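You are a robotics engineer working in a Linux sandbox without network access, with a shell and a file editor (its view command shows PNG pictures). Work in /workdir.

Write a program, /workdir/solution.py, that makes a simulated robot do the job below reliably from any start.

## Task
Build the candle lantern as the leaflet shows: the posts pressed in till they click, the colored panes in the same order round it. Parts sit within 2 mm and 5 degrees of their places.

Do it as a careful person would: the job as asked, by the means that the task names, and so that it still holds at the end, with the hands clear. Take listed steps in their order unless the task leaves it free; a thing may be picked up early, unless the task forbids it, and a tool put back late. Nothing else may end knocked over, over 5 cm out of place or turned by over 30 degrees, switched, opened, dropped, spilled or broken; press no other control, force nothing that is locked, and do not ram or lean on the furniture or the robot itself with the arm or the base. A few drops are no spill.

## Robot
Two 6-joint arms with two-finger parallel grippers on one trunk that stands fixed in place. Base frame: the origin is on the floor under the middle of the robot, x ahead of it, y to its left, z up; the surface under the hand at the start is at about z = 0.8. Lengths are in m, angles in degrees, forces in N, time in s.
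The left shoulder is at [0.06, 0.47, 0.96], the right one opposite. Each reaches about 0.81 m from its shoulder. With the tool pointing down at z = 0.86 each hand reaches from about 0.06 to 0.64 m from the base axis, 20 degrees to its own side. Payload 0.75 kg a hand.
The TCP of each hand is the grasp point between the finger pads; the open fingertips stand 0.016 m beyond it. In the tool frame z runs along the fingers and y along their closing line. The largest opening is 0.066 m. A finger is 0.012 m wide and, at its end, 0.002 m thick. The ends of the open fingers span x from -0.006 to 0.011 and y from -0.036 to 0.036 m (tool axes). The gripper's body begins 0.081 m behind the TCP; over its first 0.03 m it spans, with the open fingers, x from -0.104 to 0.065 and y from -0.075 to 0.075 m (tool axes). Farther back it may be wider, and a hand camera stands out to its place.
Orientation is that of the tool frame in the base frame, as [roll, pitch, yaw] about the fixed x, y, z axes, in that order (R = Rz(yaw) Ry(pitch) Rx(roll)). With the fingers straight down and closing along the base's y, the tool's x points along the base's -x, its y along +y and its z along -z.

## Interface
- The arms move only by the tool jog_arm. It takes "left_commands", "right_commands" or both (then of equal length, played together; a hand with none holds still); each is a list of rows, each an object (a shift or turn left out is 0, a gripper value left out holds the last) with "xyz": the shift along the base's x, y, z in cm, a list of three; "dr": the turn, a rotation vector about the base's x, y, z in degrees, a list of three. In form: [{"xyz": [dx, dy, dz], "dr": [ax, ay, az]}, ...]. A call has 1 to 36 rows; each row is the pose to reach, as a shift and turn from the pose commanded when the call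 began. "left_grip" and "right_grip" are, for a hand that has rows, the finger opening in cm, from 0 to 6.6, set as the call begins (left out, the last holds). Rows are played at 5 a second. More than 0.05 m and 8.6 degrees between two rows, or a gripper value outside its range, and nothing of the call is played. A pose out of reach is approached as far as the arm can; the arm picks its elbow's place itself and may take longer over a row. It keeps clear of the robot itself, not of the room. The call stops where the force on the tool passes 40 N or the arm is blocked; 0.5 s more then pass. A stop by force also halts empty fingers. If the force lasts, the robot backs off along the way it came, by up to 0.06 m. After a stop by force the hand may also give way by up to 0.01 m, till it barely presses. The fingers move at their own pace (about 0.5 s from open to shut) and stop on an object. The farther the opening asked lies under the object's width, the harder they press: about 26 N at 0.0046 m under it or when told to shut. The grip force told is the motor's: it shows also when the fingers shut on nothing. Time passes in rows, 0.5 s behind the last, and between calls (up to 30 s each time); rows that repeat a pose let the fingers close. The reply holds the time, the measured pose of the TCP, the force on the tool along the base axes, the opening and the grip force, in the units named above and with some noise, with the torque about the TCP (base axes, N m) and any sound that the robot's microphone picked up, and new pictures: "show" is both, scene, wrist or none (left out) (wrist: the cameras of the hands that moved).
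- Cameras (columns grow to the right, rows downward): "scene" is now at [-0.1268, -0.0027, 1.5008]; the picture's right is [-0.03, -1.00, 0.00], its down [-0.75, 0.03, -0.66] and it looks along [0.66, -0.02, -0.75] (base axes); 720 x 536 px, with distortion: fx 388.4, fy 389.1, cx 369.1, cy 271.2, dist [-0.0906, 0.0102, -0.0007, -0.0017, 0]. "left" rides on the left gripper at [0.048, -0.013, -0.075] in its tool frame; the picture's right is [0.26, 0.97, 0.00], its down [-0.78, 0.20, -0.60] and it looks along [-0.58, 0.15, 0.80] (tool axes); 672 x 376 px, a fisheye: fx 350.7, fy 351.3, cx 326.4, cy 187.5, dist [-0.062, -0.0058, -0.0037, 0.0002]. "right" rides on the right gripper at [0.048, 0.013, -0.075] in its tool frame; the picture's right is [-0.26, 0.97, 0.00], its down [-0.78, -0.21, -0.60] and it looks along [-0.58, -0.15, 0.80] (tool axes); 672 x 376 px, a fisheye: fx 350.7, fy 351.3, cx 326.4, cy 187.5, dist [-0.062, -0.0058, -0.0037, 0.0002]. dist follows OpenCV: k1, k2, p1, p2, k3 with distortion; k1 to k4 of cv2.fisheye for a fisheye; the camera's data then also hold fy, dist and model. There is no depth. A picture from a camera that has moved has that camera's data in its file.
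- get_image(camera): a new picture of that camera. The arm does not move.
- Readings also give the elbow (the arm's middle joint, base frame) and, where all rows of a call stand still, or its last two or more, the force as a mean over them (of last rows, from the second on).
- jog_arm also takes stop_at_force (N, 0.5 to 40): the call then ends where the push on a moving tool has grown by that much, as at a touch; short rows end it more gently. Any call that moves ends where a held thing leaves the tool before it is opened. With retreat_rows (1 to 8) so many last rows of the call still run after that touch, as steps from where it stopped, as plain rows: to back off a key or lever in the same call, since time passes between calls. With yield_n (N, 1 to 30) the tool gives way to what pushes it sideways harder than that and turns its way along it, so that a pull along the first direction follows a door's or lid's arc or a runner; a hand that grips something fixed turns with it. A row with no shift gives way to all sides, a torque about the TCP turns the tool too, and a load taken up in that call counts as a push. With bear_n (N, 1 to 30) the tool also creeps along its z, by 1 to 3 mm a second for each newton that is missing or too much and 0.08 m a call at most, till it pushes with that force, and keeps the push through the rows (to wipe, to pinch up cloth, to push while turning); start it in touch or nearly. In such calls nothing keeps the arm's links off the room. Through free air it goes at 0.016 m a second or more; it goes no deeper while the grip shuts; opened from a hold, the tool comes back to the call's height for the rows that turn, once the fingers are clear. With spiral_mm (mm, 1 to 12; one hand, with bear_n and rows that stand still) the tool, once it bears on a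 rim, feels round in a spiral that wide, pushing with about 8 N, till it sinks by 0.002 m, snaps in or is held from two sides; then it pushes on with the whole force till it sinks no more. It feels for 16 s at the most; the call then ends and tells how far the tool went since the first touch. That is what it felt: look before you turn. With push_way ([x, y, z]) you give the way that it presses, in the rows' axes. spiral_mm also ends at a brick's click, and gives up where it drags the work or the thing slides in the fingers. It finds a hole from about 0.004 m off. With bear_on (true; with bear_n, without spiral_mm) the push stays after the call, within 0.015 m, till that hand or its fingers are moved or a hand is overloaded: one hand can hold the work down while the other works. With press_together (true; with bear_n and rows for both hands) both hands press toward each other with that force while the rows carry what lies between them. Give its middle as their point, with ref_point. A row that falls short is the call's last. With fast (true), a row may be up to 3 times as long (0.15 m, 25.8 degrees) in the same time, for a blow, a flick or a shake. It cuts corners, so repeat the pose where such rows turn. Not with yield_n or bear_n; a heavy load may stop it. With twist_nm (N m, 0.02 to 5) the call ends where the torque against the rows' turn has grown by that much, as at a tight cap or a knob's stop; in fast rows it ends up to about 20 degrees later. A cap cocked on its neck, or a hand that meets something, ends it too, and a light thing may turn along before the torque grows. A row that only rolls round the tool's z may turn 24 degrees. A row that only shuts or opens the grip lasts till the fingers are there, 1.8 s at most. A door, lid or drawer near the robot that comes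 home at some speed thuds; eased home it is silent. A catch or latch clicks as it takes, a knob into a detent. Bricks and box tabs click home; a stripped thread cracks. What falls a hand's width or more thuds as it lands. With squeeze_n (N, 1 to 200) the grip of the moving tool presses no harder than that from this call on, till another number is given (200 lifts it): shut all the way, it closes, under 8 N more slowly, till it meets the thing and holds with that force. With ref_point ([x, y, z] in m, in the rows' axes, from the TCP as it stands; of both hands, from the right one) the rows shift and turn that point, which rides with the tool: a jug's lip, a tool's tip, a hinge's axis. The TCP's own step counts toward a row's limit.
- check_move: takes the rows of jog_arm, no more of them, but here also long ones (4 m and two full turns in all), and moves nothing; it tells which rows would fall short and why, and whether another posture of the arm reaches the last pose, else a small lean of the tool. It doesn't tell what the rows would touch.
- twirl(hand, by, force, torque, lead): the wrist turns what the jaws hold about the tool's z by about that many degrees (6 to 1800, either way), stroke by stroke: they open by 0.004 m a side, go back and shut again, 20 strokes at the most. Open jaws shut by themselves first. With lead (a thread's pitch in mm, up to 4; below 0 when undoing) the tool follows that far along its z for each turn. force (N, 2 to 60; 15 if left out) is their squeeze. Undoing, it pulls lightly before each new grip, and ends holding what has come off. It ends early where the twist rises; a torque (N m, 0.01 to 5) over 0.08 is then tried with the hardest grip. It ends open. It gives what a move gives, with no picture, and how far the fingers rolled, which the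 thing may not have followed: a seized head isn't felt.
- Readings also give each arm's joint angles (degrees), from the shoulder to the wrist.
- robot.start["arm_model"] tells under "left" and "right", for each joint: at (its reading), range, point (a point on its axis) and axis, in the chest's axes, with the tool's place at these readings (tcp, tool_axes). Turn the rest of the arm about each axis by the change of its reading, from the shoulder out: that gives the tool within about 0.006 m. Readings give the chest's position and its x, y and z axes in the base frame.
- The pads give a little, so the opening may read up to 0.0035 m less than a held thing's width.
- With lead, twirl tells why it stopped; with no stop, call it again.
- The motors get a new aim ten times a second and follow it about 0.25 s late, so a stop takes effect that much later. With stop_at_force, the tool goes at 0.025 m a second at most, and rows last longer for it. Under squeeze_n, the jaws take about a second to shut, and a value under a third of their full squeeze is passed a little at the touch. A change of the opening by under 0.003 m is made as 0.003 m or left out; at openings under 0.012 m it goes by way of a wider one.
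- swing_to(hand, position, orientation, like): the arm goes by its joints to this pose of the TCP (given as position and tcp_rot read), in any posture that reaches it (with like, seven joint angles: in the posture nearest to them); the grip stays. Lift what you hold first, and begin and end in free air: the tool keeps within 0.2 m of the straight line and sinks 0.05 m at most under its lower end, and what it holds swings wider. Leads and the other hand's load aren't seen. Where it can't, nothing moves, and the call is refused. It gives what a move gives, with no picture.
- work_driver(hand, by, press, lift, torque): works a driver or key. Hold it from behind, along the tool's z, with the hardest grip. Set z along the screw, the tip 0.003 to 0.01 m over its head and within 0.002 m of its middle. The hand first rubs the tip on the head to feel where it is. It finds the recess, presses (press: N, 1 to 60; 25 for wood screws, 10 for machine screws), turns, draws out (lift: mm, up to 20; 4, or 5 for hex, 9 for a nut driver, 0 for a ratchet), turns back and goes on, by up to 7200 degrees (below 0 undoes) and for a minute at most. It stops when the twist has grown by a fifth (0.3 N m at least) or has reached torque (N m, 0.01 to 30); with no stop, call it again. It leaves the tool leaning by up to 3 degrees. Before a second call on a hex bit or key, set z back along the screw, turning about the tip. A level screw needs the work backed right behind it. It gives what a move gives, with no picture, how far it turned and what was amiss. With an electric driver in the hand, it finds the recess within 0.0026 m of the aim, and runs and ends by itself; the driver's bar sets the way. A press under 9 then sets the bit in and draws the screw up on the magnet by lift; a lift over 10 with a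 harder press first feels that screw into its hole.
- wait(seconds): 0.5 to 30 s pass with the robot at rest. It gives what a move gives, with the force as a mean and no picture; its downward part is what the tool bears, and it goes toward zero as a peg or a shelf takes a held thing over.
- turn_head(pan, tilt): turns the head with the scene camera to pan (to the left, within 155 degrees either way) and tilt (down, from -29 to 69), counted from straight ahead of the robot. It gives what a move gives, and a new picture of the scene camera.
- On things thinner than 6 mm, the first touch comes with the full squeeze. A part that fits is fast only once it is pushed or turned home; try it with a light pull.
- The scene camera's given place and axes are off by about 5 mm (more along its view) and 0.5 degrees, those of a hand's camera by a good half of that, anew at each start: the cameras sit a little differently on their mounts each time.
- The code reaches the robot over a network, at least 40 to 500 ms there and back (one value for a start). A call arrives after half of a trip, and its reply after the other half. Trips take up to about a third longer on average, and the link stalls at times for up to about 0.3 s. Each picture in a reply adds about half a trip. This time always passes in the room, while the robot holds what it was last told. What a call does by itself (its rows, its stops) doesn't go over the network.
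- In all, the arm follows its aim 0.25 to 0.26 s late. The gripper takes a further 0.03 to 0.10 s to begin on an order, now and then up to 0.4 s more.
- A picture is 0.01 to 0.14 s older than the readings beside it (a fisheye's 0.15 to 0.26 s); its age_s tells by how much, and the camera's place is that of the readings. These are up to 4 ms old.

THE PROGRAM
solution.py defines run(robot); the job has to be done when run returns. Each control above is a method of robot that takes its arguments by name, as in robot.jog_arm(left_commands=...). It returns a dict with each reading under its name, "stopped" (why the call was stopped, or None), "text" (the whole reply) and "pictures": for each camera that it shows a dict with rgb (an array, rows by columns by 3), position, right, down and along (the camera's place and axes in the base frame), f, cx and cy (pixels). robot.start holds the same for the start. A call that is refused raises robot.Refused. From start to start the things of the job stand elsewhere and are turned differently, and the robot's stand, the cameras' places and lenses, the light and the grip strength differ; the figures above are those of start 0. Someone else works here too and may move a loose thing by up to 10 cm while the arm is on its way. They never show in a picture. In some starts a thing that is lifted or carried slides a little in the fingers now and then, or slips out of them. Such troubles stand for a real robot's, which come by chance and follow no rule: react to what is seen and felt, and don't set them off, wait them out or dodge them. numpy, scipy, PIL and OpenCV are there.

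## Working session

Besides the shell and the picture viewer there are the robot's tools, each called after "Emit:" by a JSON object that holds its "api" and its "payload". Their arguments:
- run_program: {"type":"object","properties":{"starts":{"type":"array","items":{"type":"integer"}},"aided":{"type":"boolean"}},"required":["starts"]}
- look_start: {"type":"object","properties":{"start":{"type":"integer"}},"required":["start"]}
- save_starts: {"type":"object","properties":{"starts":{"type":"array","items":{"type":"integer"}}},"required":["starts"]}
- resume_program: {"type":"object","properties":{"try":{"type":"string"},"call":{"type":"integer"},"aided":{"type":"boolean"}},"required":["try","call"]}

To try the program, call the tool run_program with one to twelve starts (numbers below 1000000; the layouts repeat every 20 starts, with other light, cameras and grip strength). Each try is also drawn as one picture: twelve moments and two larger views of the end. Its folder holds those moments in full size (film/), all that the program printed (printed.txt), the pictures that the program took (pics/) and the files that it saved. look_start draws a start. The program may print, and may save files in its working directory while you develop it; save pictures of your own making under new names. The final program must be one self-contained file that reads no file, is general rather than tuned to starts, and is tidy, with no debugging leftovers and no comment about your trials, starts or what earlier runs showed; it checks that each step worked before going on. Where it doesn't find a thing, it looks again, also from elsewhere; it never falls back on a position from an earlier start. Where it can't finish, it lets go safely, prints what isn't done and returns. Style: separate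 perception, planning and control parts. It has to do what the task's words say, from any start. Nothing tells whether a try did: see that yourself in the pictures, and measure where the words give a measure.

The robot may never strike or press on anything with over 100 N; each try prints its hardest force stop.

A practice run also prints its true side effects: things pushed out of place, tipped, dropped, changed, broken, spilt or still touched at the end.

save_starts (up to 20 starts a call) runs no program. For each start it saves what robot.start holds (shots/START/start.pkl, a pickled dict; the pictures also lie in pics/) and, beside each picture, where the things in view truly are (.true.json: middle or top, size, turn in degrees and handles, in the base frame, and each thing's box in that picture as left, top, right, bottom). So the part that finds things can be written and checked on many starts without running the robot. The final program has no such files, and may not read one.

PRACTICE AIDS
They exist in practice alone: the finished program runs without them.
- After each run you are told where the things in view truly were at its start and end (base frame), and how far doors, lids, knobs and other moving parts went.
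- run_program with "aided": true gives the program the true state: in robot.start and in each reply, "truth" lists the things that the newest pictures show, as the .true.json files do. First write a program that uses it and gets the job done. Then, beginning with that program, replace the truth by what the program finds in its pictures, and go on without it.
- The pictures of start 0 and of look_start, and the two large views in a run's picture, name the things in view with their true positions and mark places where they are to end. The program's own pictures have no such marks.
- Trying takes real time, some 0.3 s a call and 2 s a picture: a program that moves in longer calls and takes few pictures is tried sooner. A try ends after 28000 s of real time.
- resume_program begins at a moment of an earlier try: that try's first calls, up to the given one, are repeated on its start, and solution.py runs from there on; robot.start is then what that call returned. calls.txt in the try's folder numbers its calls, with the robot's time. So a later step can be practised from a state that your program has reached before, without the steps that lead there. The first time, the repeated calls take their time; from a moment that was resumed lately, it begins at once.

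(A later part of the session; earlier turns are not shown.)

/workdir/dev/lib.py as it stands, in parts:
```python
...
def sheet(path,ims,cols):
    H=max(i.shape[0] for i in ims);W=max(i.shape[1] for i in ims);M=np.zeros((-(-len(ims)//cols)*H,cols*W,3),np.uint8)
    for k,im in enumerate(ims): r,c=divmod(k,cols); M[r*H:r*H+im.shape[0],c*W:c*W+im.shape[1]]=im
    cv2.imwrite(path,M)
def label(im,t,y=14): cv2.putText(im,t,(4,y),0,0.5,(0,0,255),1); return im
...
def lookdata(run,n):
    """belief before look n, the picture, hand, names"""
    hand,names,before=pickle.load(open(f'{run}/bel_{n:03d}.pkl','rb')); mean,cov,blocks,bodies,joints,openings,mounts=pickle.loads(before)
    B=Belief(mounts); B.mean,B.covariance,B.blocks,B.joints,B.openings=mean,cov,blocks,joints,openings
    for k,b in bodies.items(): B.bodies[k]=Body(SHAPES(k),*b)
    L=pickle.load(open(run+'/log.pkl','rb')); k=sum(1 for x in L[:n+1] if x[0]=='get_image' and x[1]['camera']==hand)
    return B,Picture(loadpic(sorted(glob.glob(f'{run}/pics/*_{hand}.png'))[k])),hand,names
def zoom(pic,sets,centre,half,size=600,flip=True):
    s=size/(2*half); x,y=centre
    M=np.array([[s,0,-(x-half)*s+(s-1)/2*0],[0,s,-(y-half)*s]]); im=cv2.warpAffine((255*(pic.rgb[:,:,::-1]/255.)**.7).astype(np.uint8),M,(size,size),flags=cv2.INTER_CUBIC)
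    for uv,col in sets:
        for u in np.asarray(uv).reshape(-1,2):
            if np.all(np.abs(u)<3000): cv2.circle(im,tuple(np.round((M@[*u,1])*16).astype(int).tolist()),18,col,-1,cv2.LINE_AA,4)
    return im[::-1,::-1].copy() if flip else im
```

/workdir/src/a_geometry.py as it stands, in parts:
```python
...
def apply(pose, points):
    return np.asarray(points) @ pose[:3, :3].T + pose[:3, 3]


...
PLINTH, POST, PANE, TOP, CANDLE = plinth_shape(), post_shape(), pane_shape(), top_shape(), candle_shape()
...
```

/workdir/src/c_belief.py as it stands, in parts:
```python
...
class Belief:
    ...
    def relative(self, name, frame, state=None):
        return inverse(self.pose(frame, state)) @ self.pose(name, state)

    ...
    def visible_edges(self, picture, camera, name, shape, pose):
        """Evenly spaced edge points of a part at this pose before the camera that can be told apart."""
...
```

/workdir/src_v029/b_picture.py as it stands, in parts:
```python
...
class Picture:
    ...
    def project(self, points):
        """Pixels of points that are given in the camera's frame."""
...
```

```bash
cd /workdir; cat src/p_*.py
```

```text
# ======================================================================================
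# The job: each step is done, checked, and tried again where it went wrong
# ======================================================================================

class Builder:
    PARKS = {"left": posed(DOWN, (0.3, 0.6, 1.08)), "right": posed(DOWN, (0.3, -0.6, 1.08))}
    GAZES = ((0, 50), (14, 42), (-14, 58))
    HEAD_ERROR, RACK_ERROR = spread(9, 0, 0, 0), spread(5, 0, 0, 0)
    IN_HAND = np.array([1 * MM, 0.5 * MM, 1 * MM, 1.5 * DEG, 2 * DEG, 1.5 * DEG])
    DIPS = np.array([(0, 0), (0, 0), (-1, 0), (0, 0), (0, 1), (0, -1), (1, 0), (-1, 1), (-1, -1),
                     (-2, 0), (-2, 2), (-2, -2), (-3, 0), (0, 2), (0, -2), (2, 0)])
    TRIES = 5

    def __init__(self, robot):
        self.rig = Rig(robot)
        self.belief, self.arms = self.rig.belief, self.rig.arms
        self.planner = Planner(self.belief)
        self.steps, self.doubts = list(STEPS), []
        self.first_survey, self.guesses, self.oriented, self.origins = None, {}, set(), {}

    # Getting about

    def make_room(self, hand):
        """Parks the other hand, unless that is at work."""
        if not self.belief.children(OTHER[hand]):
            self.park(OTHER[hand])

    def travel(self, hand, goal, opening=None):
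        """Goes to a tool pose over whatever is in the way."""
        self.make_room(hand)
        arm = self.arms[hand]
        opening = None if self.belief.children(hand) else opening
        arm.move(*self.planner.route(hand, goal, max(arm.opening, opening or 0))[0], grip=opening)

    def park(self, hand):
        arm = self.arms[hand]
        if gap_between(arm.tool, self.PARKS[hand])[0] > 0.06:
            arm.move(*self.planner.route(hand, self.PARKS[hand], arm.opening)[0])

    def let_go(self, hand, kind):
        """Opens the fingers and draws them back along their length."""
        arm = self.arms[hand]
        arm.grip(kind.loose)
        for back, opening in ((35 * MM, None), (40 * MM, 60 * MM)):
            arm.move(self.planner.within_reach(hand, arm.tool @ shift(z=-back), arm.tool[:3, 3]), stride=14 * MM, grip=opening)

    # Finding things

    def locate(self, survey):
        """By name, the guesses of a survey at the mats, the lantern and the loose parts."""
        if not survey.mats:
            return {}
        bodies = self.belief.bodies
        found = {name: [Guess(mat, Survey.MAT_ERROR)] for name, mat in zip(MATS, survey.mats)}
        found["plinth"] = survey.find_lantern([(name, bodies[name].shape, bodies[name].pose) for name in self.planner.seated()],
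                                              yaw_of(self.belief.pose("plinth")) if "plinth" in bodies else 0.0)
        for step in reversed(self.steps):
            if not self.holds(step):
                sought = self.first_survey is not None and step is self.steps[0]
                found[step.name] = survey.find(step.name, step.kind.shape, thorough=sought)
        found = {name: guesses for name, guesses in found.items() if guesses}
        posts = [name for name in reversed(found) if name.endswith("post") and not found[name][0].rough]
        found.update(zip(posts, sorted((found[name] for name in posts), key=lambda guesses: guesses[0].pose[1, 3])))
        return found

    def survey(self):
        """Starts afresh with all that stands on the table, as the head's camera sees it."""
        step, sights = self.steps[0], []
        for pan, tilt in self.GAZES:
            survey = Survey(self.rig.head_picture(pan, tilt), self.first_survey)
            found = self.locate(survey)
            note('survey', {name: [fmt(guess.pose) for guess in guesses] for name, guesses in found.items()})
            if "plinth" in found:
                sights.append((step.name in found, survey, found))
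                if step.name in found or self.holds(step):
                    break
        if not sights:
            raise Mishap("the plinth cannot be found")
        _, survey, self.guesses = max(sights, key=lambda sight: sight[0])
        self.first_survey = self.first_survey or survey
        for name in self.belief.children(None):
            del self.belief.bodies[name]
        for name, guesses in self.guesses.items():
            self.belief.place(name, MAT if name in MATS else kind_of(name).shape, *guesses[0])
        self.belief.doubt_together(self.guesses, self.HEAD_ERROR)
        for kind in Survey.RACKS:
            self.belief.doubt_together([name for name in self.guesses if name.endswith(kind)], self.RACK_ERROR)
        self.oriented.clear()

    def suppose(self, name, guess):
        """Believes a guess of the survey, put right by as much as the mats have been since."""
        error = np.mean([self.belief.pose(mat) - self.belief.bodies[mat].pose for mat in MATS], axis=0)[:3, 3]
        self.belief.place(name, kind_of(name).shape, shift(*error) @ guess.pose, np.hypot(guess.deviations, self.RACK_ERROR))

    def glances(self, hand, target, *names):
        """Sightings of the named parts by a free hand's camera, from one side after another."""
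        self.make_room(hand)
        tried = []
        for tool in self.planner.viewpoints(hand, target):
            if (len(tried) < 4 and all(gap_between(tool, other)[1] > 35 * DEG for other in tried)
                    and self.planner.route(hand, tool, 66 * MM)[1] > 10 * MM):
                tried.append(tool)
                self.travel(hand, tool, 66 * MM)
                note('view', hand, 'cam', (self.belief.pose((hand, 'mount'))[:3, 3] - target).round(3), 'tilt %.0f' % (lean_of(tool @ DOWN) / DEG))
                yield self.arms[hand].look(*names)

    def inspect(self, hand, name, views=1, company=(), target=None):
        """Looks at a part till it has been seen so many times."""
        for seen in self.glances(hand, self.belief.middle(name) if target is None else target, name, *company):
            views -= bool(seen[name])
            if views == 0:
                return
        raise Mishap(f"the {name} is not where it was")

    def verify(self, step):
        """Tells whether a loose part is clearly seen, from two sides, about where it is believed."""
        name, clear = step.name, []
        for seen in self.glances(step.hand, self.belief.middle(name), name, *self.planner.neighbours(name)):
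            clear.append(seen[name].clear)
            if sum(clear) == 2:
                if step.kind.shape is POST and lean_of(self.belief.pose(name)) > 1:
                    self.belief.tell_ends(step.hand, self.rig.picture(step.hand), name)
                note('inspected', fmt(self.belief.pose(step.name)))
                return True
            if clear == [False] * 3:
                break
        return False

    def seek(self, step):
        """Goes through the survey's guesses at a part till one holds."""
        for guess in self.guesses.get(step.name, ()):
            if step.name not in self.belief.bodies:
                self.suppose(step.name, guess)
            if not guess.rough or self.verify(step):
                return
            del self.belief.bodies[step.name]
        raise Mishap(f"the {step.name} cannot be found")

    def orient(self, hand):
        """Ties a hand's sense of place to the lantern and the mats."""
        if hand not in self.oriented:
            self.inspect(hand, "plinth", 2, MATS)
            self.oriented.add(hand)

    # Taking hold

    def reach_for(self, hand, name, hold, company, opening):
        """Puts the open fingers round a part, guided by the hand's camera, which follows the first of the company."""
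        arm = self.arms[hand]

        def tool(back, aside=0.0):
            pose = self.belief.pose(name) @ hold
            return self.planner.within_reach(hand, pose @ shift(aside, 0, -back), pose[:3, 3])

        self.travel(hand, tool(85 * MM, 15 * MM), max(opening, 50 * MM))
        if not arm.look(*company)[company[0]]:
            raise Mishap(f"the {name} is not where it was")
        arm.move(tool(45 * MM), grip=opening)
        if arm.look(*company)[company[0]].missing:
            raise Mishap(f"the {name} has been moved")
        arm.move(tool(0), stride=12 * MM)
        note('reach', name, fmt(inverse(hold) @ self.belief.relative(hand, name)))
        if gap_between(arm.tool, tool(0))[0] > 15 * MM:
            arm.move(tool(45 * MM), stride=12 * MM)
            raise Mishap(f"something is in the way to the {name}")

    def take(self, step, kind, hold):
        arm, name = self.arms[step.hand], step.name
        if hold is None:
            raise Mishap(f"the {name} is out of reach")
        note('hold', name, fmt(hold @ DOWN), 'tilt %.0f' % (lean_of(hold @ DOWN) / DEG))
        self.reach_for(step.hand, name, hold, [name] + self.planner.neighbours(name), kind.opening)
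        arm.grip(0)
        status(arm, 'gripped')
        self.origins[name] = self.belief.pose(name)
        self.rig.sounds.clear()
        self.belief.place(name, kind.shape, arm.tool @ self.planner.as_gripped(step.hand, name, hold), self.IN_HAND, step.hand)
        arm.move(raised(arm.tool, kind.lift), stride=6 * MM)
        self.check_held(step)
        note('held', fmt(hold @ self.belief.relative(name, step.hand)))

    def holds(self, step):
        return step.name in self.belief.children(step.hand)

    def feels_held(self, step):
        return step.kind.width / 3 < self.arms[step.hand].opening < step.kind.width + 6 * MM

    def check_held(self, step, *others, seen_already=False):
        """Makes sure that the part is between the fingers, and finds how it sits there."""
        arm, name = self.arms[step.hand], step.name
        if not self.feels_held(step):
            raise Mishap(f"the {name} is not in the hand")
        if arm.look(name, *others)[name].missing and not seen_already:
            self.belief.doubt(name, 2.5 * Belief.GRIP_SLACK)
            if not arm.look(name, *others)[name]:
                raise Mishap(f"the {name} is not seen in the hand")

    def set_down(self, step, rest):
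        """Puts the held part down in this pose and lets go."""
        arm = self.arms[step.hand]

        def tool(height):
            return raised(rest, height) @ self.belief.relative(step.hand, step.name)

        self.travel(step.hand, tool(step.kind.lift))
        self.check_held(step, *MATS)
        arm.move(tool(-2 * MM), stride=3 * MM, may_stop=True, stop_at_force=15)
        status(arm, 'set down'); note(fmt(inverse(rest) @ self.belief.pose(step.name)))
        self.belief.place(step.name, step.kind.shape, rest, spread(4, 1, 1, 4))
        self.let_go(step.hand, step.kind)

    def set_right(self, step):
        """Sets a part that lies or is held badly down so that it can be taken better."""
        rests = self.planner.rests(step)
        if not self.holds(step):
            self.take(step, step.kind.fallen(), self.planner.choose_rescue(step, rests))
        rest = self.planner.choose_rest(step, rests)
        note('rest', None if rest is None else fmt(rest))
        self.set_down(step, self.origins[step.name] if rest is None else rest)
        if not self.verify(step):
            raise Mishap(f"the {step.name} has not stayed as it was set down")

    # Fitting

    def tool_for(self, step, seat, height, offset=(0, 0)):
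        """The tool's pose with the held part this far over its seat."""
        return self.belief.pose("plinth") @ seat @ shift(*offset, height) @ self.belief.relative(step.hand, step.name)

    def foot(self, step):
        return apply(self.belief.pose(step.name), Z * step.kind.foot)

    def foot_ends(self, step, seat):
        """Where the ends of the part's foot are, from their places on the rim."""
        ends = np.array([(-step.kind.half, 0, step.kind.foot), (step.kind.half, 0, step.kind.foot)])
        return apply(inverse(seat) @ self.belief.relative(step.name, "plinth"), ends) - ends - Z * step.kind.depth

    def check_both(self, step):
        """Looks at the lantern and the held part, from the side and from the hand that holds it."""
        side = self.arms[OTHER[step.hand]].look("plinth", step.name)
        if side["plinth"].missing:
            raise Mishap("the lantern has been moved")
        self.check_held(step, *["plinth"] * (not step.kind.covers), seen_already=bool(side[step.name]))

    def carry(self, step, seat):
        """Brings the held part to just over its seat, and the other hand's camera to where it sees both."""
        kind, hand = step.kind, step.hand
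        rim = apply(self.belief.pose("plinth") @ seat, Z * (kind.foot + kind.depth))

        def over(height):
            return self.planner.within_reach(hand, self.tool_for(step, seat, kind.depth + height), rim + Z * height)

        self.travel(hand, over(max(22 * MM, self.planner.lantern_top() + Planner.ROUTE_GAP - rim[2])))
        self.inspect(OTHER[hand], "plinth", company=[step.name], target=np.r_[rim[:2], PLINTH_TOP + 60 * MM])
        self.arms[hand].move(over(18 * MM))
        self.check_both(step)

    def line_up(self, step, seat, descent, offset):
        """Hovers over the rim till the joints that stick are right, and tells whether they are."""
        kind = step.kind
        for _ in range(6):
            descent.aim(self.tool_for(step, seat, kind.depth, offset), self.foot(step))
            descent.hover((9 * MM, 4 * MM, 3 * MM)[min(descent.landings, 2)])
            self.check_both(step)
            descent.learn()
            descent.aim(self.tool_for(step, seat, kind.depth, offset), self.foot(step))
            miss = descent.stuck_miss(self.foot(step), kind.half)
            note('  hover', (self.foot_ends(step, seat) / MM).round(2).tolist(), 'side %.2f' % (miss / MM), 'dq', ((descent.goal - descent.height * descent.way - descent.arm.joints) / DEG).round(2))
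            if descent.landings > 2 and np.abs(self.foot_ends(step, seat)[:, :2]).max() > 8 * MM:
                raise Mishap(f"the {step.name} cannot be brought over its place")
            if descent.landings > 1 and miss < 0.7 * kind.play:
                break
        return miss < 2 * kind.play

    def enter(self, step, seat, descent):
        """Dips the part on its place, and round about it, till it goes in."""
        arm, kind = self.arms[step.hand], step.kind
        for offset in self.planner.dip_offsets(step, seat, self.DIPS):
            if not self.line_up(step, seat, descent, offset):
                continue
            free = arm.force[2]
            descent.sink(descent.height + 7 * MM)
            note('  SINK', offset / MM, (self.foot_ends(step, seat) / MM).round(2).tolist(), 'F', arm.force, 'free', free, 'q', arm.joints / DEG)
            if arm.force[2] - free < 6 and self.foot_ends(step, seat)[:, 2].max() < -3.5 * MM:
                self.check_both(step)
                note('  seen', (self.foot_ends(step, seat) / MM).round(2).tolist())
                ends = self.foot_ends(step, seat)
                if ends[:, 2].max() < -3 * MM and np.abs(ends[:, :2]).max() < kind.play + 1.5 * MM:
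                    return
            self.belief.doubt("plinth", spread(0.7, 0, 0, 0.5))
        raise Mishap(f"the {step.name} does not go in")

    def lower(self, step, seat, descent):
        """Takes the part down as far as the fingers can follow."""
        arm, kind = self.arms[step.hand], step.kind
        height = self.planner.release_height(kind, self.tool_for(step, seat, 0))
        for tries_left in (3, 2, 1, 0):
            ends = self.foot_ends(step, seat)
            way = ends[:, 2].mean() + kind.depth - height
            status(arm, 'lowered'); note((ends / MM).round(2).tolist(), 'release', height)
            if way < 2.5 * MM + kind.glide / 3 and np.abs(ends[:, 1]).max() < 3 * MM:
                return
            if not tries_left:
                raise Mishap(f"the {step.name} sticks on its way down")
            if kind.glide:
                arm.move(self.tool_for(step, seat, height), stride=8 * MM)
            else:
                descent.sink(np.clip(way, 0, 5 * MM))
            self.check_both(step)

    def click(self, arm, point):
        """Presses ever harder at a point till there is a click, or till the fingers slide."""
        heights = []
        for force in range(8, 37, 4):
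            if self.rig.heard("snap") or (heights and heights[0] - heights[-1] > 7 * MM):
                break
            arm.press(point, force)
            heights.append(arm.tool[2, 3])
            status(arm, '  press %d z %.1f' % (force, (heights[-1] - heights[0]) / MM))
        arm.relax()

    def push_home(self, step):
        """Unless it has clicked, presses a post that stands in its socket down with the fingertips."""
        arm, pin = self.arms[step.hand], KINDS["pin"]
        for _ in range(2):
            hold = None if self.rig.heard("snap") else self.planner.choose_push(step)
            if hold is not None:
                note('NO CLICK')
                self.reach_for(step.hand, step.name, hold, ["plinth", step.name], pin.opening)
                arm.grip(pin.width + 2 * MM)
                self.click(arm, apply(self.belief.pose(step.name), Z * 100 * MM))
                self.let_go(step.hand, pin)
        if not self.rig.heard("snap"):
            self.doubts.append(f"the {step.name} stands in its socket but was not heard to click")

    def suppose_seated(self, step, seat):
        self.belief.place(step.name, step.kind.shape, self.belief.pose("plinth") @ seat, spread(1, 1.5, 1, 1), "plinth")

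    def sits(self, step, seat, sighting):
        miss = step_of(inverse(seat) @ self.belief.relative(step.name, "plinth"))
        note('RESULT', step.name, sighting, fmt(nudge(miss)), true_offset(self, step.name, seat))
        return sighting.clear and np.all(np.abs(miss) < spread(2, 2.5, 3, 5))

    def confirm(self, step, seat, *sightings):
        """Tells whether the part, supposed to be seated, is truly seen there; from then on it rides with the lantern."""
        glances = self.glances(step.hand, self.belief.middle(step.name), "plinth", step.name)
        for seen in itertools.chain(sightings, glances):
            if self.sits(step, seat, seen[step.name]):
                break
            self.suppose_seated(step, seat)
        else:
            del self.belief.bodies[step.name]
            return False
        if step.kind.clicks:
            self.push_home(step)
        doubt = spread(0, 0, 0, 0) if step.kind.clicks else spread(0.3, 0.1, 0.1, 0.3)
        self.belief.place(step.name, step.kind.shape, self.belief.pose("plinth") @ seat, doubt, "plinth")
        return True

    def fit(self, step):
        seat = self.planner.choose_seat(step)
        if seat is None:
            raise Mishap(f"the {step.name}'s place is out of reach")
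        self.carry(step, seat)
        descent = Descent(self.arms[step.hand])
        self.enter(step, seat, descent)
        self.lower(step, seat, descent)
        if step.kind.clicks:
            self.click(self.arms[step.hand], self.foot(step))
        self.suppose_seated(step, seat)
        self.belief.doubt("plinth", spread(1.5, 0, 0, 1))
        self.let_go(step.hand, step.kind)
        if not self.confirm(step, seat, self.arms[OTHER[step.hand]].look("plinth", step.name)):
            raise Mishap(f"the {step.name} is not in its place")

    # Sliding the lantern

    def stroke(self, hand, name, hold, stands):
        """Takes the lantern by one of its parts and slides it through the stands."""
        arm = self.arms[hand]
        note('stroke', hand, name, fmt(hold @ DOWN), fmt(stands[0]), fmt(stands[-1]))
        self.orient(hand)
        self.reach_for(hand, name, hold, ["plinth"] + [name] * (name not in self.belief.pieces("plinth")), kind_of(name).opening)
        arm.grip(0)
        status(arm, 'gripped')
        held = inverse(self.planner.lantern) @ arm.tool

        def stand():
            pose = arm.tool @ inverse(held)
            return level(*pose[:2, 3], stands[-1][2, 3], yaw_of(pose))

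        arm.move(*(stands[1:] @ held))
        status(arm, 'slid'); note(fmt(stand()))
        arm.move(stands[-1] @ inverse(stand()) @ stands[-1] @ held)
        arm.relax()
        status(arm, 'slid more'); note(fmt(stand()))
        self.belief.place("plinth", PLINTH, stand() @ inverse(self.planner.quarter), spread(4, 0.5, 0.2, 4))
        self.let_go(hand, kind_of(name))
        self.inspect(hand, "plinth", 1, MATS)
        note('slid to', fmt(self.planner.lantern), 'goal', fmt(stands[-1]))

    def slide(self, goal, favourite):
        for _ in range(4):
            distance, angle = gap_between(self.planner.lantern, goal)
            stroke = self.planner.choose_stroke(goal, favourite) if distance > 12 * MM or angle > 7 * DEG else None
            if stroke is None:
                return
            self.stroke(*stroke)

    # The whole

    def fell_into_place(self, step):
        """Looks whether a part that has left the hand sits in its seat."""
        seat = self.planner.quarter @ step.seat
        self.suppose_seated(step, seat)
        return self.confirm(step, seat)

    def do(self, step):
        self.orient(step.hand)
        if not self.holds(step):
            if step.name in self.origins and self.fell_into_place(step):
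                return
            self.seek(step)
        for _ in range(2 if step.kind.rescues else 0):
            if self.planner.held_badly(step) if self.holds(step) else np.isinf(self.planner.pick_costs(step).min()):
                self.set_right(step)
        for _ in range(3):
            goal = self.planner.better_stand([later for later in self.steps if later.hand == step.hand])
            if goal is None:
                break
            self.slide(goal, step.hand)
        if not self.holds(step):
            self.take(step, step.kind, self.planner.choose_hold(step))
        self.fit(step)

    def start_afresh(self, step):
        """Frees the hands from whatever they touch, keeps a part that is still held, and looks round."""
        if step.name in self.planner.seated() or self.holds(step) and not self.feels_held(step):
            del self.belief.bodies[step.name]
        for hand, arm in self.arms.items():
            if not self.belief.children(hand) and arm.opening < 54 * MM:
                arm.grip(arm.opening + 12 * MM, may_stop=True)
        for hand in (OTHER[step.hand], step.hand):
            self.park(hand)
            self.arms[hand].anchor()
        self.survey()

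    def build(self):
        """Does the steps in their order, and leaves the hands empty and clear."""
        failures = 0
        while self.steps and failures < self.TRIES:
            step = self.steps[0]
            note('=====', step.name)
            self.planner.blur = failures
            try:
                if failures or step.name not in self.belief.bodies:
                    self.start_afresh(step)
                self.do(step)
                self.steps.pop(0)
                failures = 0
            except Mishap as mishap:
                print(f"While fitting the {step.name}: {mishap}.")
                failures += 1
        chores = [lambda: self.set_down(step, self.origins[step.name])] * (self.holds(step) and self.feels_held(step))
        for chore in chores + [lambda hand=hand: self.park(hand) for hand in (OTHER[step.hand], step.hand)]:
            try:
                chore()
            except Mishap as mishap:
                print(f"While clearing up: {mishap}.")


def run(robot):
    builder = Builder(robot)
    builder.build()
    left = builder.doubts + [f"the {step.name} is not fitted" for step in builder.steps]
    print(f"Not done: {'; '.join(left)}." if left else "The lantern is built.")
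```

```bash
cd /workdir; cat dev/ed.py; cat dev/y4.py dev/y4c.py; cat dev/y2.py; cat dev/mk.sh; cat dev/lg.py; cat dev/lib.py
```

```text
def sub(path, old, new, count=1):
    path='/workdir/src/'+{'a':'a_geometry','b':'b_picture','c':'c_belief','d':'d_survey','g':'g_plan','m':'m_arm','p':'p_job'}[path]+'.py'
    s=open(path).read(); assert s.count(old)>=1,(path,old); open(path,'w').write(s.replace(old,new,count))
def cut(path, start, end, new):
    path='/workdir/src/'+{'a':'a_geometry','b':'b_picture','c':'c_belief','d':'d_survey','g':'g_plan','m':'m_arm','p':'p_job'}[path]+'.py'
    s=open(path).read(); a=s.index(start); b=s.index(end,a) if end else len(s); open(path,'w').write(s[:a]+new+s[b:])
def experiment(robot):
    """lets each listed part fall once, early on its way, to practise the recovery"""
    b = Builder(robot)
    class Enough(Exception): pass
    real_do = b.do
    def do(step):
        if STEPS.index(step) >= LAST: raise Enough
        real_do(step)
    b.do = do
    real, dropped, rnd = b.carry, set(), np.random.default_rng(int(robot.start['left_position'][0] * 1e4))
    def carry(step, seat):
        if any(d in step.name for d in DROP) and step.name not in dropped:
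            dropped.add(step.name); arm = b.arms[step.hand]
            rim = apply(b.belief.pose("plinth") @ seat, Z * (step.kind.foot + step.kind.depth))
            goal = b.planner.within_reach(step.hand, b.tool_for(step, seat, step.kind.depth + max(.022, b.planner.lantern_top() + .02 - rim[2])), rim)
            route = b.planner.route(step.hand, goal, arm.opening)[0]
            here = arm.tool[:3, 3]; far = rnd.uniform(.005, .06)
            k = next((i for i, p in enumerate(route) if np.linalg.norm((p[:3, 3] - here)[:2]) > far), len(route) - 2)
            arm.move(*route[:k + 1], raised(route[k], RAISE * (step.name == 'candle')))
            wob = arm.tool @ turn(unit(rnd.normal(size=3) * (1, 1, 0)) * WOBBLE * DEG)
            if np.isfinite(arm.linkage.strain(wob)): arm.move(wob)
            arm.grip(min(.066, arm.opening + .025)); arm.grip(0)
            note('DROPPED', step.name, fmt(arm.tool))
            raise Mishap('practice drop')
        return real(step, seat)
    b.carry = carry
    try: b.build()
    except Enough: pass
    except Exception:
        import traceback; print(traceback.format_exc())
    print('END', b.rig.reply['time_s'], 'left', [s.name for s in b.steps if STEPS.index(s) < LAST], b.doubts)
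LAST, DROP, WOBBLE, RAISE = 2, ('candle', 'first'), 30, .02
def experiment(robot):
    b = Builder(robot)
    try: b.build()
    except Exception:
        import traceback; print(traceback.format_exc())
    print('END', b.rig.reply['time_s'], 'left', [s.name for s in b.steps])
#!/bin/bash
cd /workdir; cat src/[a-y]_*.py dev/truth.py dev/dbg.py "$@" > solution.py; python3 -m py_compile solution.py && echo built
import sys,re
run=sys.argv[1]; a=int(sys.argv[2]) if len(sys.argv)>2 else 0; b=int(sys.argv[3]) if len(sys.argv)>3 else 10**6
out=[]; 
for i,l in enumerate(open(f'/workdir/runs/{run}/out.txt')):
    if not a<=i<b: continue
    l=l.rstrip()
    if l.startswith('survey'):
        d=eval(l[7:]); k=[k for k in d if not k.endswith(('mat','pane','top'))]
        l='survey '+' | '.join(n+' '+';'.join(re.sub(r'\.\d*','',re.sub(r'\s+',' ',g)).replace(' mm ','').replace(' deg','') for g in d[n]) for n in k)
    elif l.startswith(('view','  hover','  press','  seen')): continue
    elif l.startswith('  look'):
        w=l.split(); l='  %s%s '%(w[1],w[2][0])+' '.join(w[3:]).replace(' post','').replace('plinth','pl')
        if out and out[-1][1].startswith('  ') and not out[-1][1].startswith('  SINK'): out[-1][1]+=' |'+l[1:]; continue
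    else: l=re.sub(r'\s+',' ',l)[:150]
    out.append([i,l])
for i,l in out: print(i,l[:520])
import glob,pickle,json,sys,time
from scipy.optimize import least_squares
exec(''.join(open(f).read() for f in sorted(glob.glob('/workdir/src/[a-y]_*.py'))))
np.set_printoptions(linewidth=200,suppress=True,precision=2)
def rtool(r,h): return posed(Rotation.from_euler('xyz',r[h+'_tcp_rot'],degrees=True).as_matrix(),r[h+'_position'])
def drawpts(pic,sets,scale=2,gamma=0.7):
    im=cv2.resize((255*(np.clip(pic.rgb[:,:,::-1],0,255)/255.)**gamma).astype(np.uint8),None,fx=scale,fy=scale,interpolation=cv2.INTER_CUBIC)
    for uv,col in sets:
        for u in np.asarray(uv).reshape(-1,2):
            if np.all(np.abs(u)<5000): cv2.circle(im,tuple(np.round(((u+0.5)*scale-0.5)*16).astype(int)),14,col,-1,cv2.LINE_AA,4)
    return im
def sheet(path,ims,cols):
    H=max(i.shape[0] for i in ims);W=max(i.shape[1] for i in ims);M=np.zeros((-(-len(ims)//cols)*H,cols*W,3),np.uint8)
    for k,im in enumerate(ims): r,c=divmod(k,cols); M[r*H:r*H+im.shape[0],c*W:c*W+im.shape[1]]=im
    cv2.imwrite(path,M)
def label(im,t,y=14): cv2.putText(im,t,(4,y),0,0.5,(0,0,255),1); return im
def commands(L,h):
    """per call: (index, list of commanded joints per row, reply)"""
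    K=Linkage(h); aim=rtool(L[0][2],h); out=[]
    for i,(n,k,r) in enumerate(L):
        if n=='swing_to' and k['hand']==h: aim=posed(Rotation.from_euler('xyz',k['orientation'],degrees=True).as_matrix(),k['position']); out.append((i,np.array([K.solve(aim)]),r)) if 'like' in k else 0
        if h+'_commands' in k:
            P=[posed(turn(np.array(c['dr'])*DEG)@aim,aim[:3,3]+np.array(c['xyz'])/100) for c in k[h+'_commands']]; aim=P[-1]
            if r['stopped']: aim=rtool(r,h)
            out.append((i,np.array([K.solve(p) for p in P]),r))
    return out
class _R: pass
def armof(h):
    a=Arm.__new__(Arm); a.linkage=Linkage(h); return a
SHAPES=lambda n: MAT if n in MATS else kind_of(n).shape
def loadpic(path):
    d=json.load(open(path[:-4]+'.json')); d['rgb']=cv2.imread(path)[:,:,::-1]; return d
def lookdata(run,n):
    """belief before look n, the picture, hand, names"""
    hand,names,before=pickle.load(open(f'{run}/bel_{n:03d}.pkl','rb')); mean,cov,blocks,bodies,joints,openings,mounts=pickle.loads(before)
    B=Belief(mounts); B.mean,B.covariance,B.blocks,B.joints,B.openings=mean,cov,blocks,joints,openings
    for k,b in bodies.items(): B.bodies[k]=Body(SHAPES(k),*b)
    L=pickle.load(open(run+'/log.pkl','rb')); k=sum(1 for x in L[:n+1] if x[0]=='get_image' and x[1]['camera']==hand)
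    return B,Picture(loadpic(sorted(glob.glob(f'{run}/pics/*_{hand}.png'))[k])),hand,names
def zoom(pic,sets,centre,half,size=600,flip=True):
    s=size/(2*half); x,y=centre
    M=np.array([[s,0,-(x-half)*s+(s-1)/2*0],[0,s,-(y-half)*s]]); im=cv2.warpAffine((255*(pic.rgb[:,:,::-1]/255.)**.7).astype(np.uint8),M,(size,size),flags=cv2.INTER_CUBIC)
    for uv,col in sets:
        for u in np.asarray(uv).reshape(-1,2):
            if np.all(np.abs(u)<3000): cv2.circle(im,tuple(np.round((M@[*u,1])*16).astype(int).tolist()),18,col,-1,cv2.LINE_AA,4)
    return im[::-1,::-1].copy() if flip else im
```

```bash
cd /workdir; ls runs | grep -E '^03[01]'; for r in runs/031_*; do echo $r $(grep -c "While" $r/printed.txt) $(tail -1 $r/printed.txt | cut -c1-100); done; for r in runs/030_*; do echo $r $(grep -c "While" $r/printed.txt) $(tail -1 $r/printed.txt | cut -c1-100); done; cat dev/final.py
```

```text
030_start67
030_start70
030_start74
030_start80
030_start81
030_start93
031_start61
031_start64
031_start66
031_start68
031_start72
031_start73
runs/031_start61 2 END 434.3 left [] []
runs/031_start64 3 END 526.1 left [] []
runs/031_start66 5 END 417.4 left ['candle', 'first post'] []
runs/031_start68 3 END 383.2 left [] []
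runs/031_start72 5 END 476.8 left ['candle', 'first post'] []
runs/031_start73 3 END 528.4 left [] []
runs/030_start67 6 END 926.5 left ['first post'] []
runs/030_start70 5 END 357.4 left ['candle', 'first post'] []
runs/030_start74 3 END 524.8 left [] []
runs/030_start80 5 END 426.9 left ['candle', 'first post'] []
runs/030_start81 3 END 514.9 left [] []
runs/030_start93 2 END 484.3 left [] []
"""concatenates src into the tidy solution.py, without the development calls"""
import glob, re, sys, py_compile
text = ''.join(open(f).read() for f in sorted(glob.glob('/workdir/src/[a-y]_*.py')))
lines = [l for l in text.split('\n') if not re.match(r'\s*(note\(|status\(|self\.score = score)', l)]
out = '\n'.join(lines).rstrip('\n') + '\n'
assert not re.search(r'\b(note|status|fmt|true_offset)\(', out)
path = sys.argv[1] if len(sys.argv) > 1 else '/workdir/solution.py'
open(path, 'w').write(out)
py_compile.compile(path, doraise=True)
print(len(lines), 'lines; longest', max(map(len, lines)), '; over 120:', sum(len(l) > 120 for l in lines))
```

```bash
cd /workdir; for r in 031_start66 031_start72 030_start80 030_start70; do echo "== $r"; python3 dev/lg.py $r | tail -22 | cut -c1-330; done
```

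```text
== 031_start66
83   89l pl:206/0.96 candle:51/0.39
84 RESULT candle Sighting(points=51, match=0.39215686274509803) [ 0. -0. -0.] mm [0. 0. 0.] deg ('true', [0.47, -0.093, 0.019], -7.0, 93, ('rel', [-4.2, 
86   91l pl:163/1.00 candle:44/0.39
87 RESULT candle Sighting(points=44, match=0.38636363636363635) [-0. -0. -0.] mm [0. 0. 0.] deg ('true', [0.47, -0.093, 0.019], -7.0, 93, ('rel', [-4.2, 
89   93l pl:183/0.89 candle:52/0.19
90 RESULT candle Sighting(points=52, match=0.19230769230769232) [ 0. -0. -0.] mm [0. 0. 0.] deg ('true', [0.47, -0.093, 0.019], -7.0, 93, ('rel', [-4.2, 
92   95l candle:50/0.48
93 PRINT While fitting the candle: the candle cannot be found.
94 ===== candle
95 survey plinth [449 -6 818 ][ 0 0 12] | fourth post [541 342 820 ][ 0 0 -1] | third post [540 272 820 ][ 0 0 -1] | second post [539 202 820 ][ 0 0 -1] | first post [537 132 820 ][ 0 0 -1]
96 survey plinth [448 -7 818 ][ 0 0 13] | fourth post [540 342 820 ][ 0 0 -1] | third post [539 272 820 ][ 0 0 -1] | second post [537 202 820 ][ 0 0 -1] | first post [536 132 820 ][ 0 0 -1] | candle [ 655 -141 820 ][-125 4 125];[ 632 -493 820 ][ 98 44 -98]
98   102l pl:200/0.98 mat:181/0.96 pane mat:18/0.78 | 104l pl:214/1.00 mat:91/0.95 pane mat:80/0.71 | 106l pl:205/0.99 candle:49/0.41
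103 RESULT candle Sighting(points=49, match=0.40816326530612246) [-0. 0. 0.] mm [0. 0. 0.] deg ('true', [0.47, -0.093, 0.019], -7.0, 93, ('rel', [-4.2, 83
105   108l pl:173/0.99 candle:39/0.33
106 RESULT candle Sighting(points=39, match=0.3333333333333333) [ 0. -0. -0.] mm [0. 0. 0.] deg ('true', [0.47, -0.093, 0.019], -7.0, 93, ('rel', [-4.2, 8
108   110l pl:140/1.00 candle:40/0.50
109 RESULT candle Sighting(points=40, match=0.5) [ 0. -0. -0.] mm [0. 0. 0.] deg ('true', [0.47, -0.093, 0.019], -7.0, 93, ('rel', [-4.2, 83.3, -823.0]))
111   113l pl:104/1.00 candle:39/0.41
112 RESULT candle Sighting(points=39, match=0.41025641025641024) [-0. -0. -0.] mm [0. 0. 0.] deg ('true', [0.47, -0.093, 0.019], -7.0, 93, ('rel', [-4.2, 
114   115l candle:44/0.50 | 117l candle:48/0.48
117 PRINT While fitting the candle: the candle cannot be found.
118 PRINT END 417.4 left ['candle', 'first post'] []
== 031_start72
90 RESULT candle Sighting(points=54, match=0.2037037037037037) [-0. 0. 0.] mm [0. 0. 0.] deg ('true', [0.536, 0.375, 0.82], 150.0, 94, ('rel', [-142.5, 3
92   94l pl:189/0.97 candle:53/0.38
93 RESULT candle Sighting(points=53, match=0.37735849056603776) [0. 0. 0.] mm [0. 0. 0.] deg ('true', [0.536, 0.375, 0.82], 150.0, 94, ('rel', [-142.5, 3
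95   96l pl:191/0.98 candle:49/0.55
96 RESULT candle Sighting(points=49, match=0.5510204081632653) [-3.7 1.55 -3.9 ] mm [-0.5 -2.2 0. ] deg ('true', [0.536, 0.375, 0.82], 150.0, 94, ('rel',
98   98l pl:202/1.00 candle:53/0.26
99 RESULT candle Sighting(points=53, match=0.2641509433962264) [ 0. 0. -0.] mm [0. 0. 0.] deg ('true', [0.536, 0.375, 0.82], 150.0, 94, ('rel', [-142.5, 
101   101l candle:60/0.50 second:95/0.97 third:85/0.91 | 103l candle:42/0.40 second:0/0.00 third:102/0.95 | 105l candle:67/0.61 second:84/0.98 third:35/1.00 | 107l candle:51/0.41 fourth:178/0.98 third:101/0.95 | 109l candle:32/0.38 fourth:111/0.94 third:45/0.96 | 111l candle:59/0.42 fourth:57/0.93 third:0/0.00
112 PRINT While fitting the candle: the candle cannot be found.
113 ===== candle
114 survey plinth [354 76 818 ][ 0 0 34] | fourth post [443 471 820 ][0 0 0] | third post [443 401 820 ][0 0 0] | second post [443 331 820 ][0 0 0] | first post [443 261 820 ][0 0 0] | candle [554 357 820 ][-105 36 105];[508 444 820 ][-13 89 13]
116   117l pl:233/0.98 mat:70/0.97 pane mat:91/0.64 | 119l pl:221/0.99 mat:4/0.00 pane mat:105/0.68 | 121l pl:188/0.97 candle:56/0.43
121 RESULT candle Sighting(points=56, match=0.42857142857142855) [ 0. 0. -0.] mm [0. 0. 0.] deg ('true', [0.536, 0.375, 0.82], 150.0, 94, ('rel', [-142.5,
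123   123l pl:185/0.95 candle:45/0.24
124 RESULT candle Sighting(points=45, match=0.24444444444444444) [ 0. 0. -0.] mm [0. 0. 0.] deg ('true', [0.536, 0.375, 0.82], 150.0, 94, ('rel', [-142.5,
126   125l pl:186/0.97 candle:48/0.48
127 RESULT candle Sighting(points=48, match=0.4791666666666667) [ 0. 0. -0.] mm [0. 0. 0.] deg ('true', [0.536, 0.375, 0.82], 150.0, 94, ('rel', [-142.5, 
129   127l pl:194/0.99 candle:51/0.39
130 RESULT candle Sighting(points=51, match=0.39215686274509803) [ 0. -0. 0.] mm [0. 0. 0.] deg ('true', [0.536, 0.375, 0.82], 150.0, 94, ('rel', [-142.5,
132   129l candle:59/0.51 second:31/0.94 third:88/0.95 | 131l candle:55/0.47 second:55/0.91 third:84/0.93 | 133l candle:68/0.32 second:0/0.00 third:55/0.93 | 135l candle:34/0.44 fourth:185/0.96 third:138/0.95 | 137l candle:27/0.44 fourth:120/0.97 third:6/0.00 | 139l candle:52/0.52 fourth:98/0.94 third:69/0.94
143 PRINT While fitting the candle: the candle cannot be found.
144 PRINT END 476.8 left ['candle', 'first post'] []
== 030_start80
93   97l pl:230/0.96 candle:54/0.28
94 RESULT candle Sighting(points=54, match=0.2777777777777778) [-0. 0. -0.] mm [0. 0. 0.] deg ('true', [0.178, 0.263, 0.02], -147.0, 94, ('rel', [257.1, 
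96   99l pl:213/0.98 candle:51/0.43
97 RESULT candle Sighting(points=51, match=0.43137254901960786) [-0. 0. 0.] mm [0. 0. 0.] deg ('true', [0.178, 0.263, 0.02], -147.0, 94, ('rel', [257.1, 
99   101l pl:210/0.99 candle:51/0.43
100 RESULT candle Sighting(points=51, match=0.43137254901960786) [0. 0. 0.] mm [0. 0. 0.] deg ('true', [0.178, 0.263, 0.02], -147.0, 94, ('rel', [257.1, -
102   103l candle:65/0.43 | 105l candle:57/0.54 | 107l candle:40/0.57 | 109l candle:46/0.59
109 PRINT While fitting the candle: the candle cannot be found.
110 ===== candle
111 survey plinth [377 7 818 ][ 0 0 -13] | first post [434 195 820 ][ 0 0 -1]
112 survey plinth [380 7 818 ][ 0 0 -14] | first post [437 197 820 ][ 0 0 -2] | candle [555 -63 820 ][-126 1 126];[ 611 -270 820 ][-117 18 117]
114   117l pl:216/0.99 mat:57/0.93 pane mat:66/0.92 | 119l pl:212/0.99 mat:9/0.00 pane mat:154/0.71 | 121l pl:206/0.98 candle:52/0.52
119 RESULT candle Sighting(points=52, match=0.5192307692307693) [ 1.17 4.06 -3.99] mm [-1.3 0.2 0. ] deg ('true', [0.178, 0.263, 0.02], -147.0, 94, ('rel'
121   123l pl:212/0.98 candle:48/0.27
122 RESULT candle Sighting(points=48, match=0.2708333333333333) [ 0. 0. -0.] mm [0. 0. 0.] deg ('true', [0.178, 0.263, 0.02], -147.0, 94, ('rel', [257.1, 
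124   125l pl:161/1.00 candle:42/0.33
125 RESULT candle Sighting(points=42, match=0.3333333333333333) [-0. -0. 0.] mm [0. 0. 0.] deg ('true', [0.178, 0.263, 0.02], -147.0, 94, ('rel', [257.1, 
127   127l pl:211/0.99 candle:45/0.62
128 RESULT candle Sighting(points=45, match=0.6222222222222222) [-1.43 3.77 -3.8 ] mm [-1.5 -1.4 0. ] deg ('true', [0.178, 0.263, 0.02], -147.0, 94, ('rel
130   129l candle:51/0.63 | 131l candle:54/0.50 | 133l candle:46/0.43 | 135l candle:50/0.62
137 PRINT While fitting the candle: the candle cannot be found.
138 PRINT END 426.9 left ['candle', 'first post'] []
== 030_start70
74 survey plinth [495 20 818 ][ 0 0 -12] | first post [589 197 820 ][0 0 0] | candle [678 216 820 ][-89 53 89]
76   82l pl:186/1.00 mat:120/0.95 pane mat:38/0.68 | 84l pl:203/0.99 mat:82/0.94 pane mat:107/0.64 | 86l pl:179/0.98 candle:46/0.41
81 RESULT candle Sighting(points=46, match=0.41304347826086957) [ 0. 0. -0.] mm [0. 0. 0.] deg ('true', [0.656, 0.27, 0.819], 36.0, 93, ('rel', [-106.3, 
83   88l pl:190/1.00 candle:47/0.23
84 RESULT candle Sighting(points=47, match=0.23404255319148937) [ 0. 0. -0.] mm [0. 0. 0.] deg ('true', [0.656, 0.27, 0.819], 36.0, 93, ('rel', [-106.3, 
86   90l pl:151/1.00 candle:39/0.33
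87 RESULT candle Sighting(points=39, match=0.3333333333333333) [ 0. 0. -0.] mm [0. 0. 0.] deg ('true', [0.656, 0.27, 0.819], 36.0, 93, ('rel', [-106.3, -
89   92l candle:57/0.72 first:102/0.95 | 94l candle:73/0.62 first:17/0.65 | 96l candle:28/0.57 first:201/0.96 | 98l candle:66/0.56 first:78/0.72
96 PRINT While fitting the candle: the candle cannot be found.
97 ===== candle
98 survey plinth [495 20 818 ][ 0 0 -12] | first post [589 197 820 ][0 0 0] | candle [678 216 820 ][-89 53 89]
100   104l pl:243/0.99 mat:120/0.97 pane mat:30/0.63 | 106l pl:226/0.99 mat:109/0.98 pane mat:117/0.56 | 108l pl:215/0.99 candle:52/0.15
105 RESULT candle Sighting(points=52, match=0.15384615384615385) [ 0. -0. -0.] mm [0. 0. 0.] deg ('true', [0.656, 0.27, 0.819], 36.0, 93, ('rel', [-106.3,
107   110l pl:209/1.00 candle:50/0.42
108 RESULT candle Sighting(points=50, match=0.42) [ 0. -0. -0.] mm [0. 0. 0.] deg ('true', [0.656, 0.27, 0.819], 36.0, 93, ('rel', [-106.3, -272.9, -23.0]
110   112l pl:155/0.97 candle:41/0.41
111 RESULT candle Sighting(points=41, match=0.4146341463414634) [ 0. -0. -0.] mm [0. 0. 0.] deg ('true', [0.656, 0.27, 0.819], 36.0, 93, ('rel', [-106.3, 
113   115l pl:140/1.00 candle:42/0.31
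114 RESULT candle Sighting(points=42, match=0.30952380952380953) [ 0. 0. -0.] mm [0. 0. 0.] deg ('true', [0.656, 0.27, 0.819], 36.0, 93, ('rel', [-106.3, 
116   117l candle:66/0.64 first:96/0.95 | 119l candle:79/0.59 first:0/0.00 | 121l candle:28/0.46 first:204/0.95
121 PRINT While fitting the candle: the candle cannot be found.
122 PRINT END 357.4 left ['candle', 'first post'] []
```

```bash
cd /workdir; cat > tmp/v1.py <<'E'
exec(open('/workdir/dev/lib.py').read())
ims=[]
for run,ns in (('runs/031_start72',(101,103,105,129)),('runs/030_start70',(92,94,96,98))):
    for n in ns:
        B,pic,hand,names=lookdata(run,n)
        cam=(hand,'mount'); pose=B.relative('candle',cam)
        pts,_=B.visible_edges(pic,cam,'candle',CANDLE,pose)
        uv=pic.project(apply(pose,pts)); c=pic.project(apply(pose,Z*.024))
        ims.append(label(zoom(pic,[(uv,(0,0,255))],c,110,400),f'{run} {n}'))
sheet('tmp/v1.png',ims,4)
E
python3 tmp/v1.py
```

```text
(no output)
```

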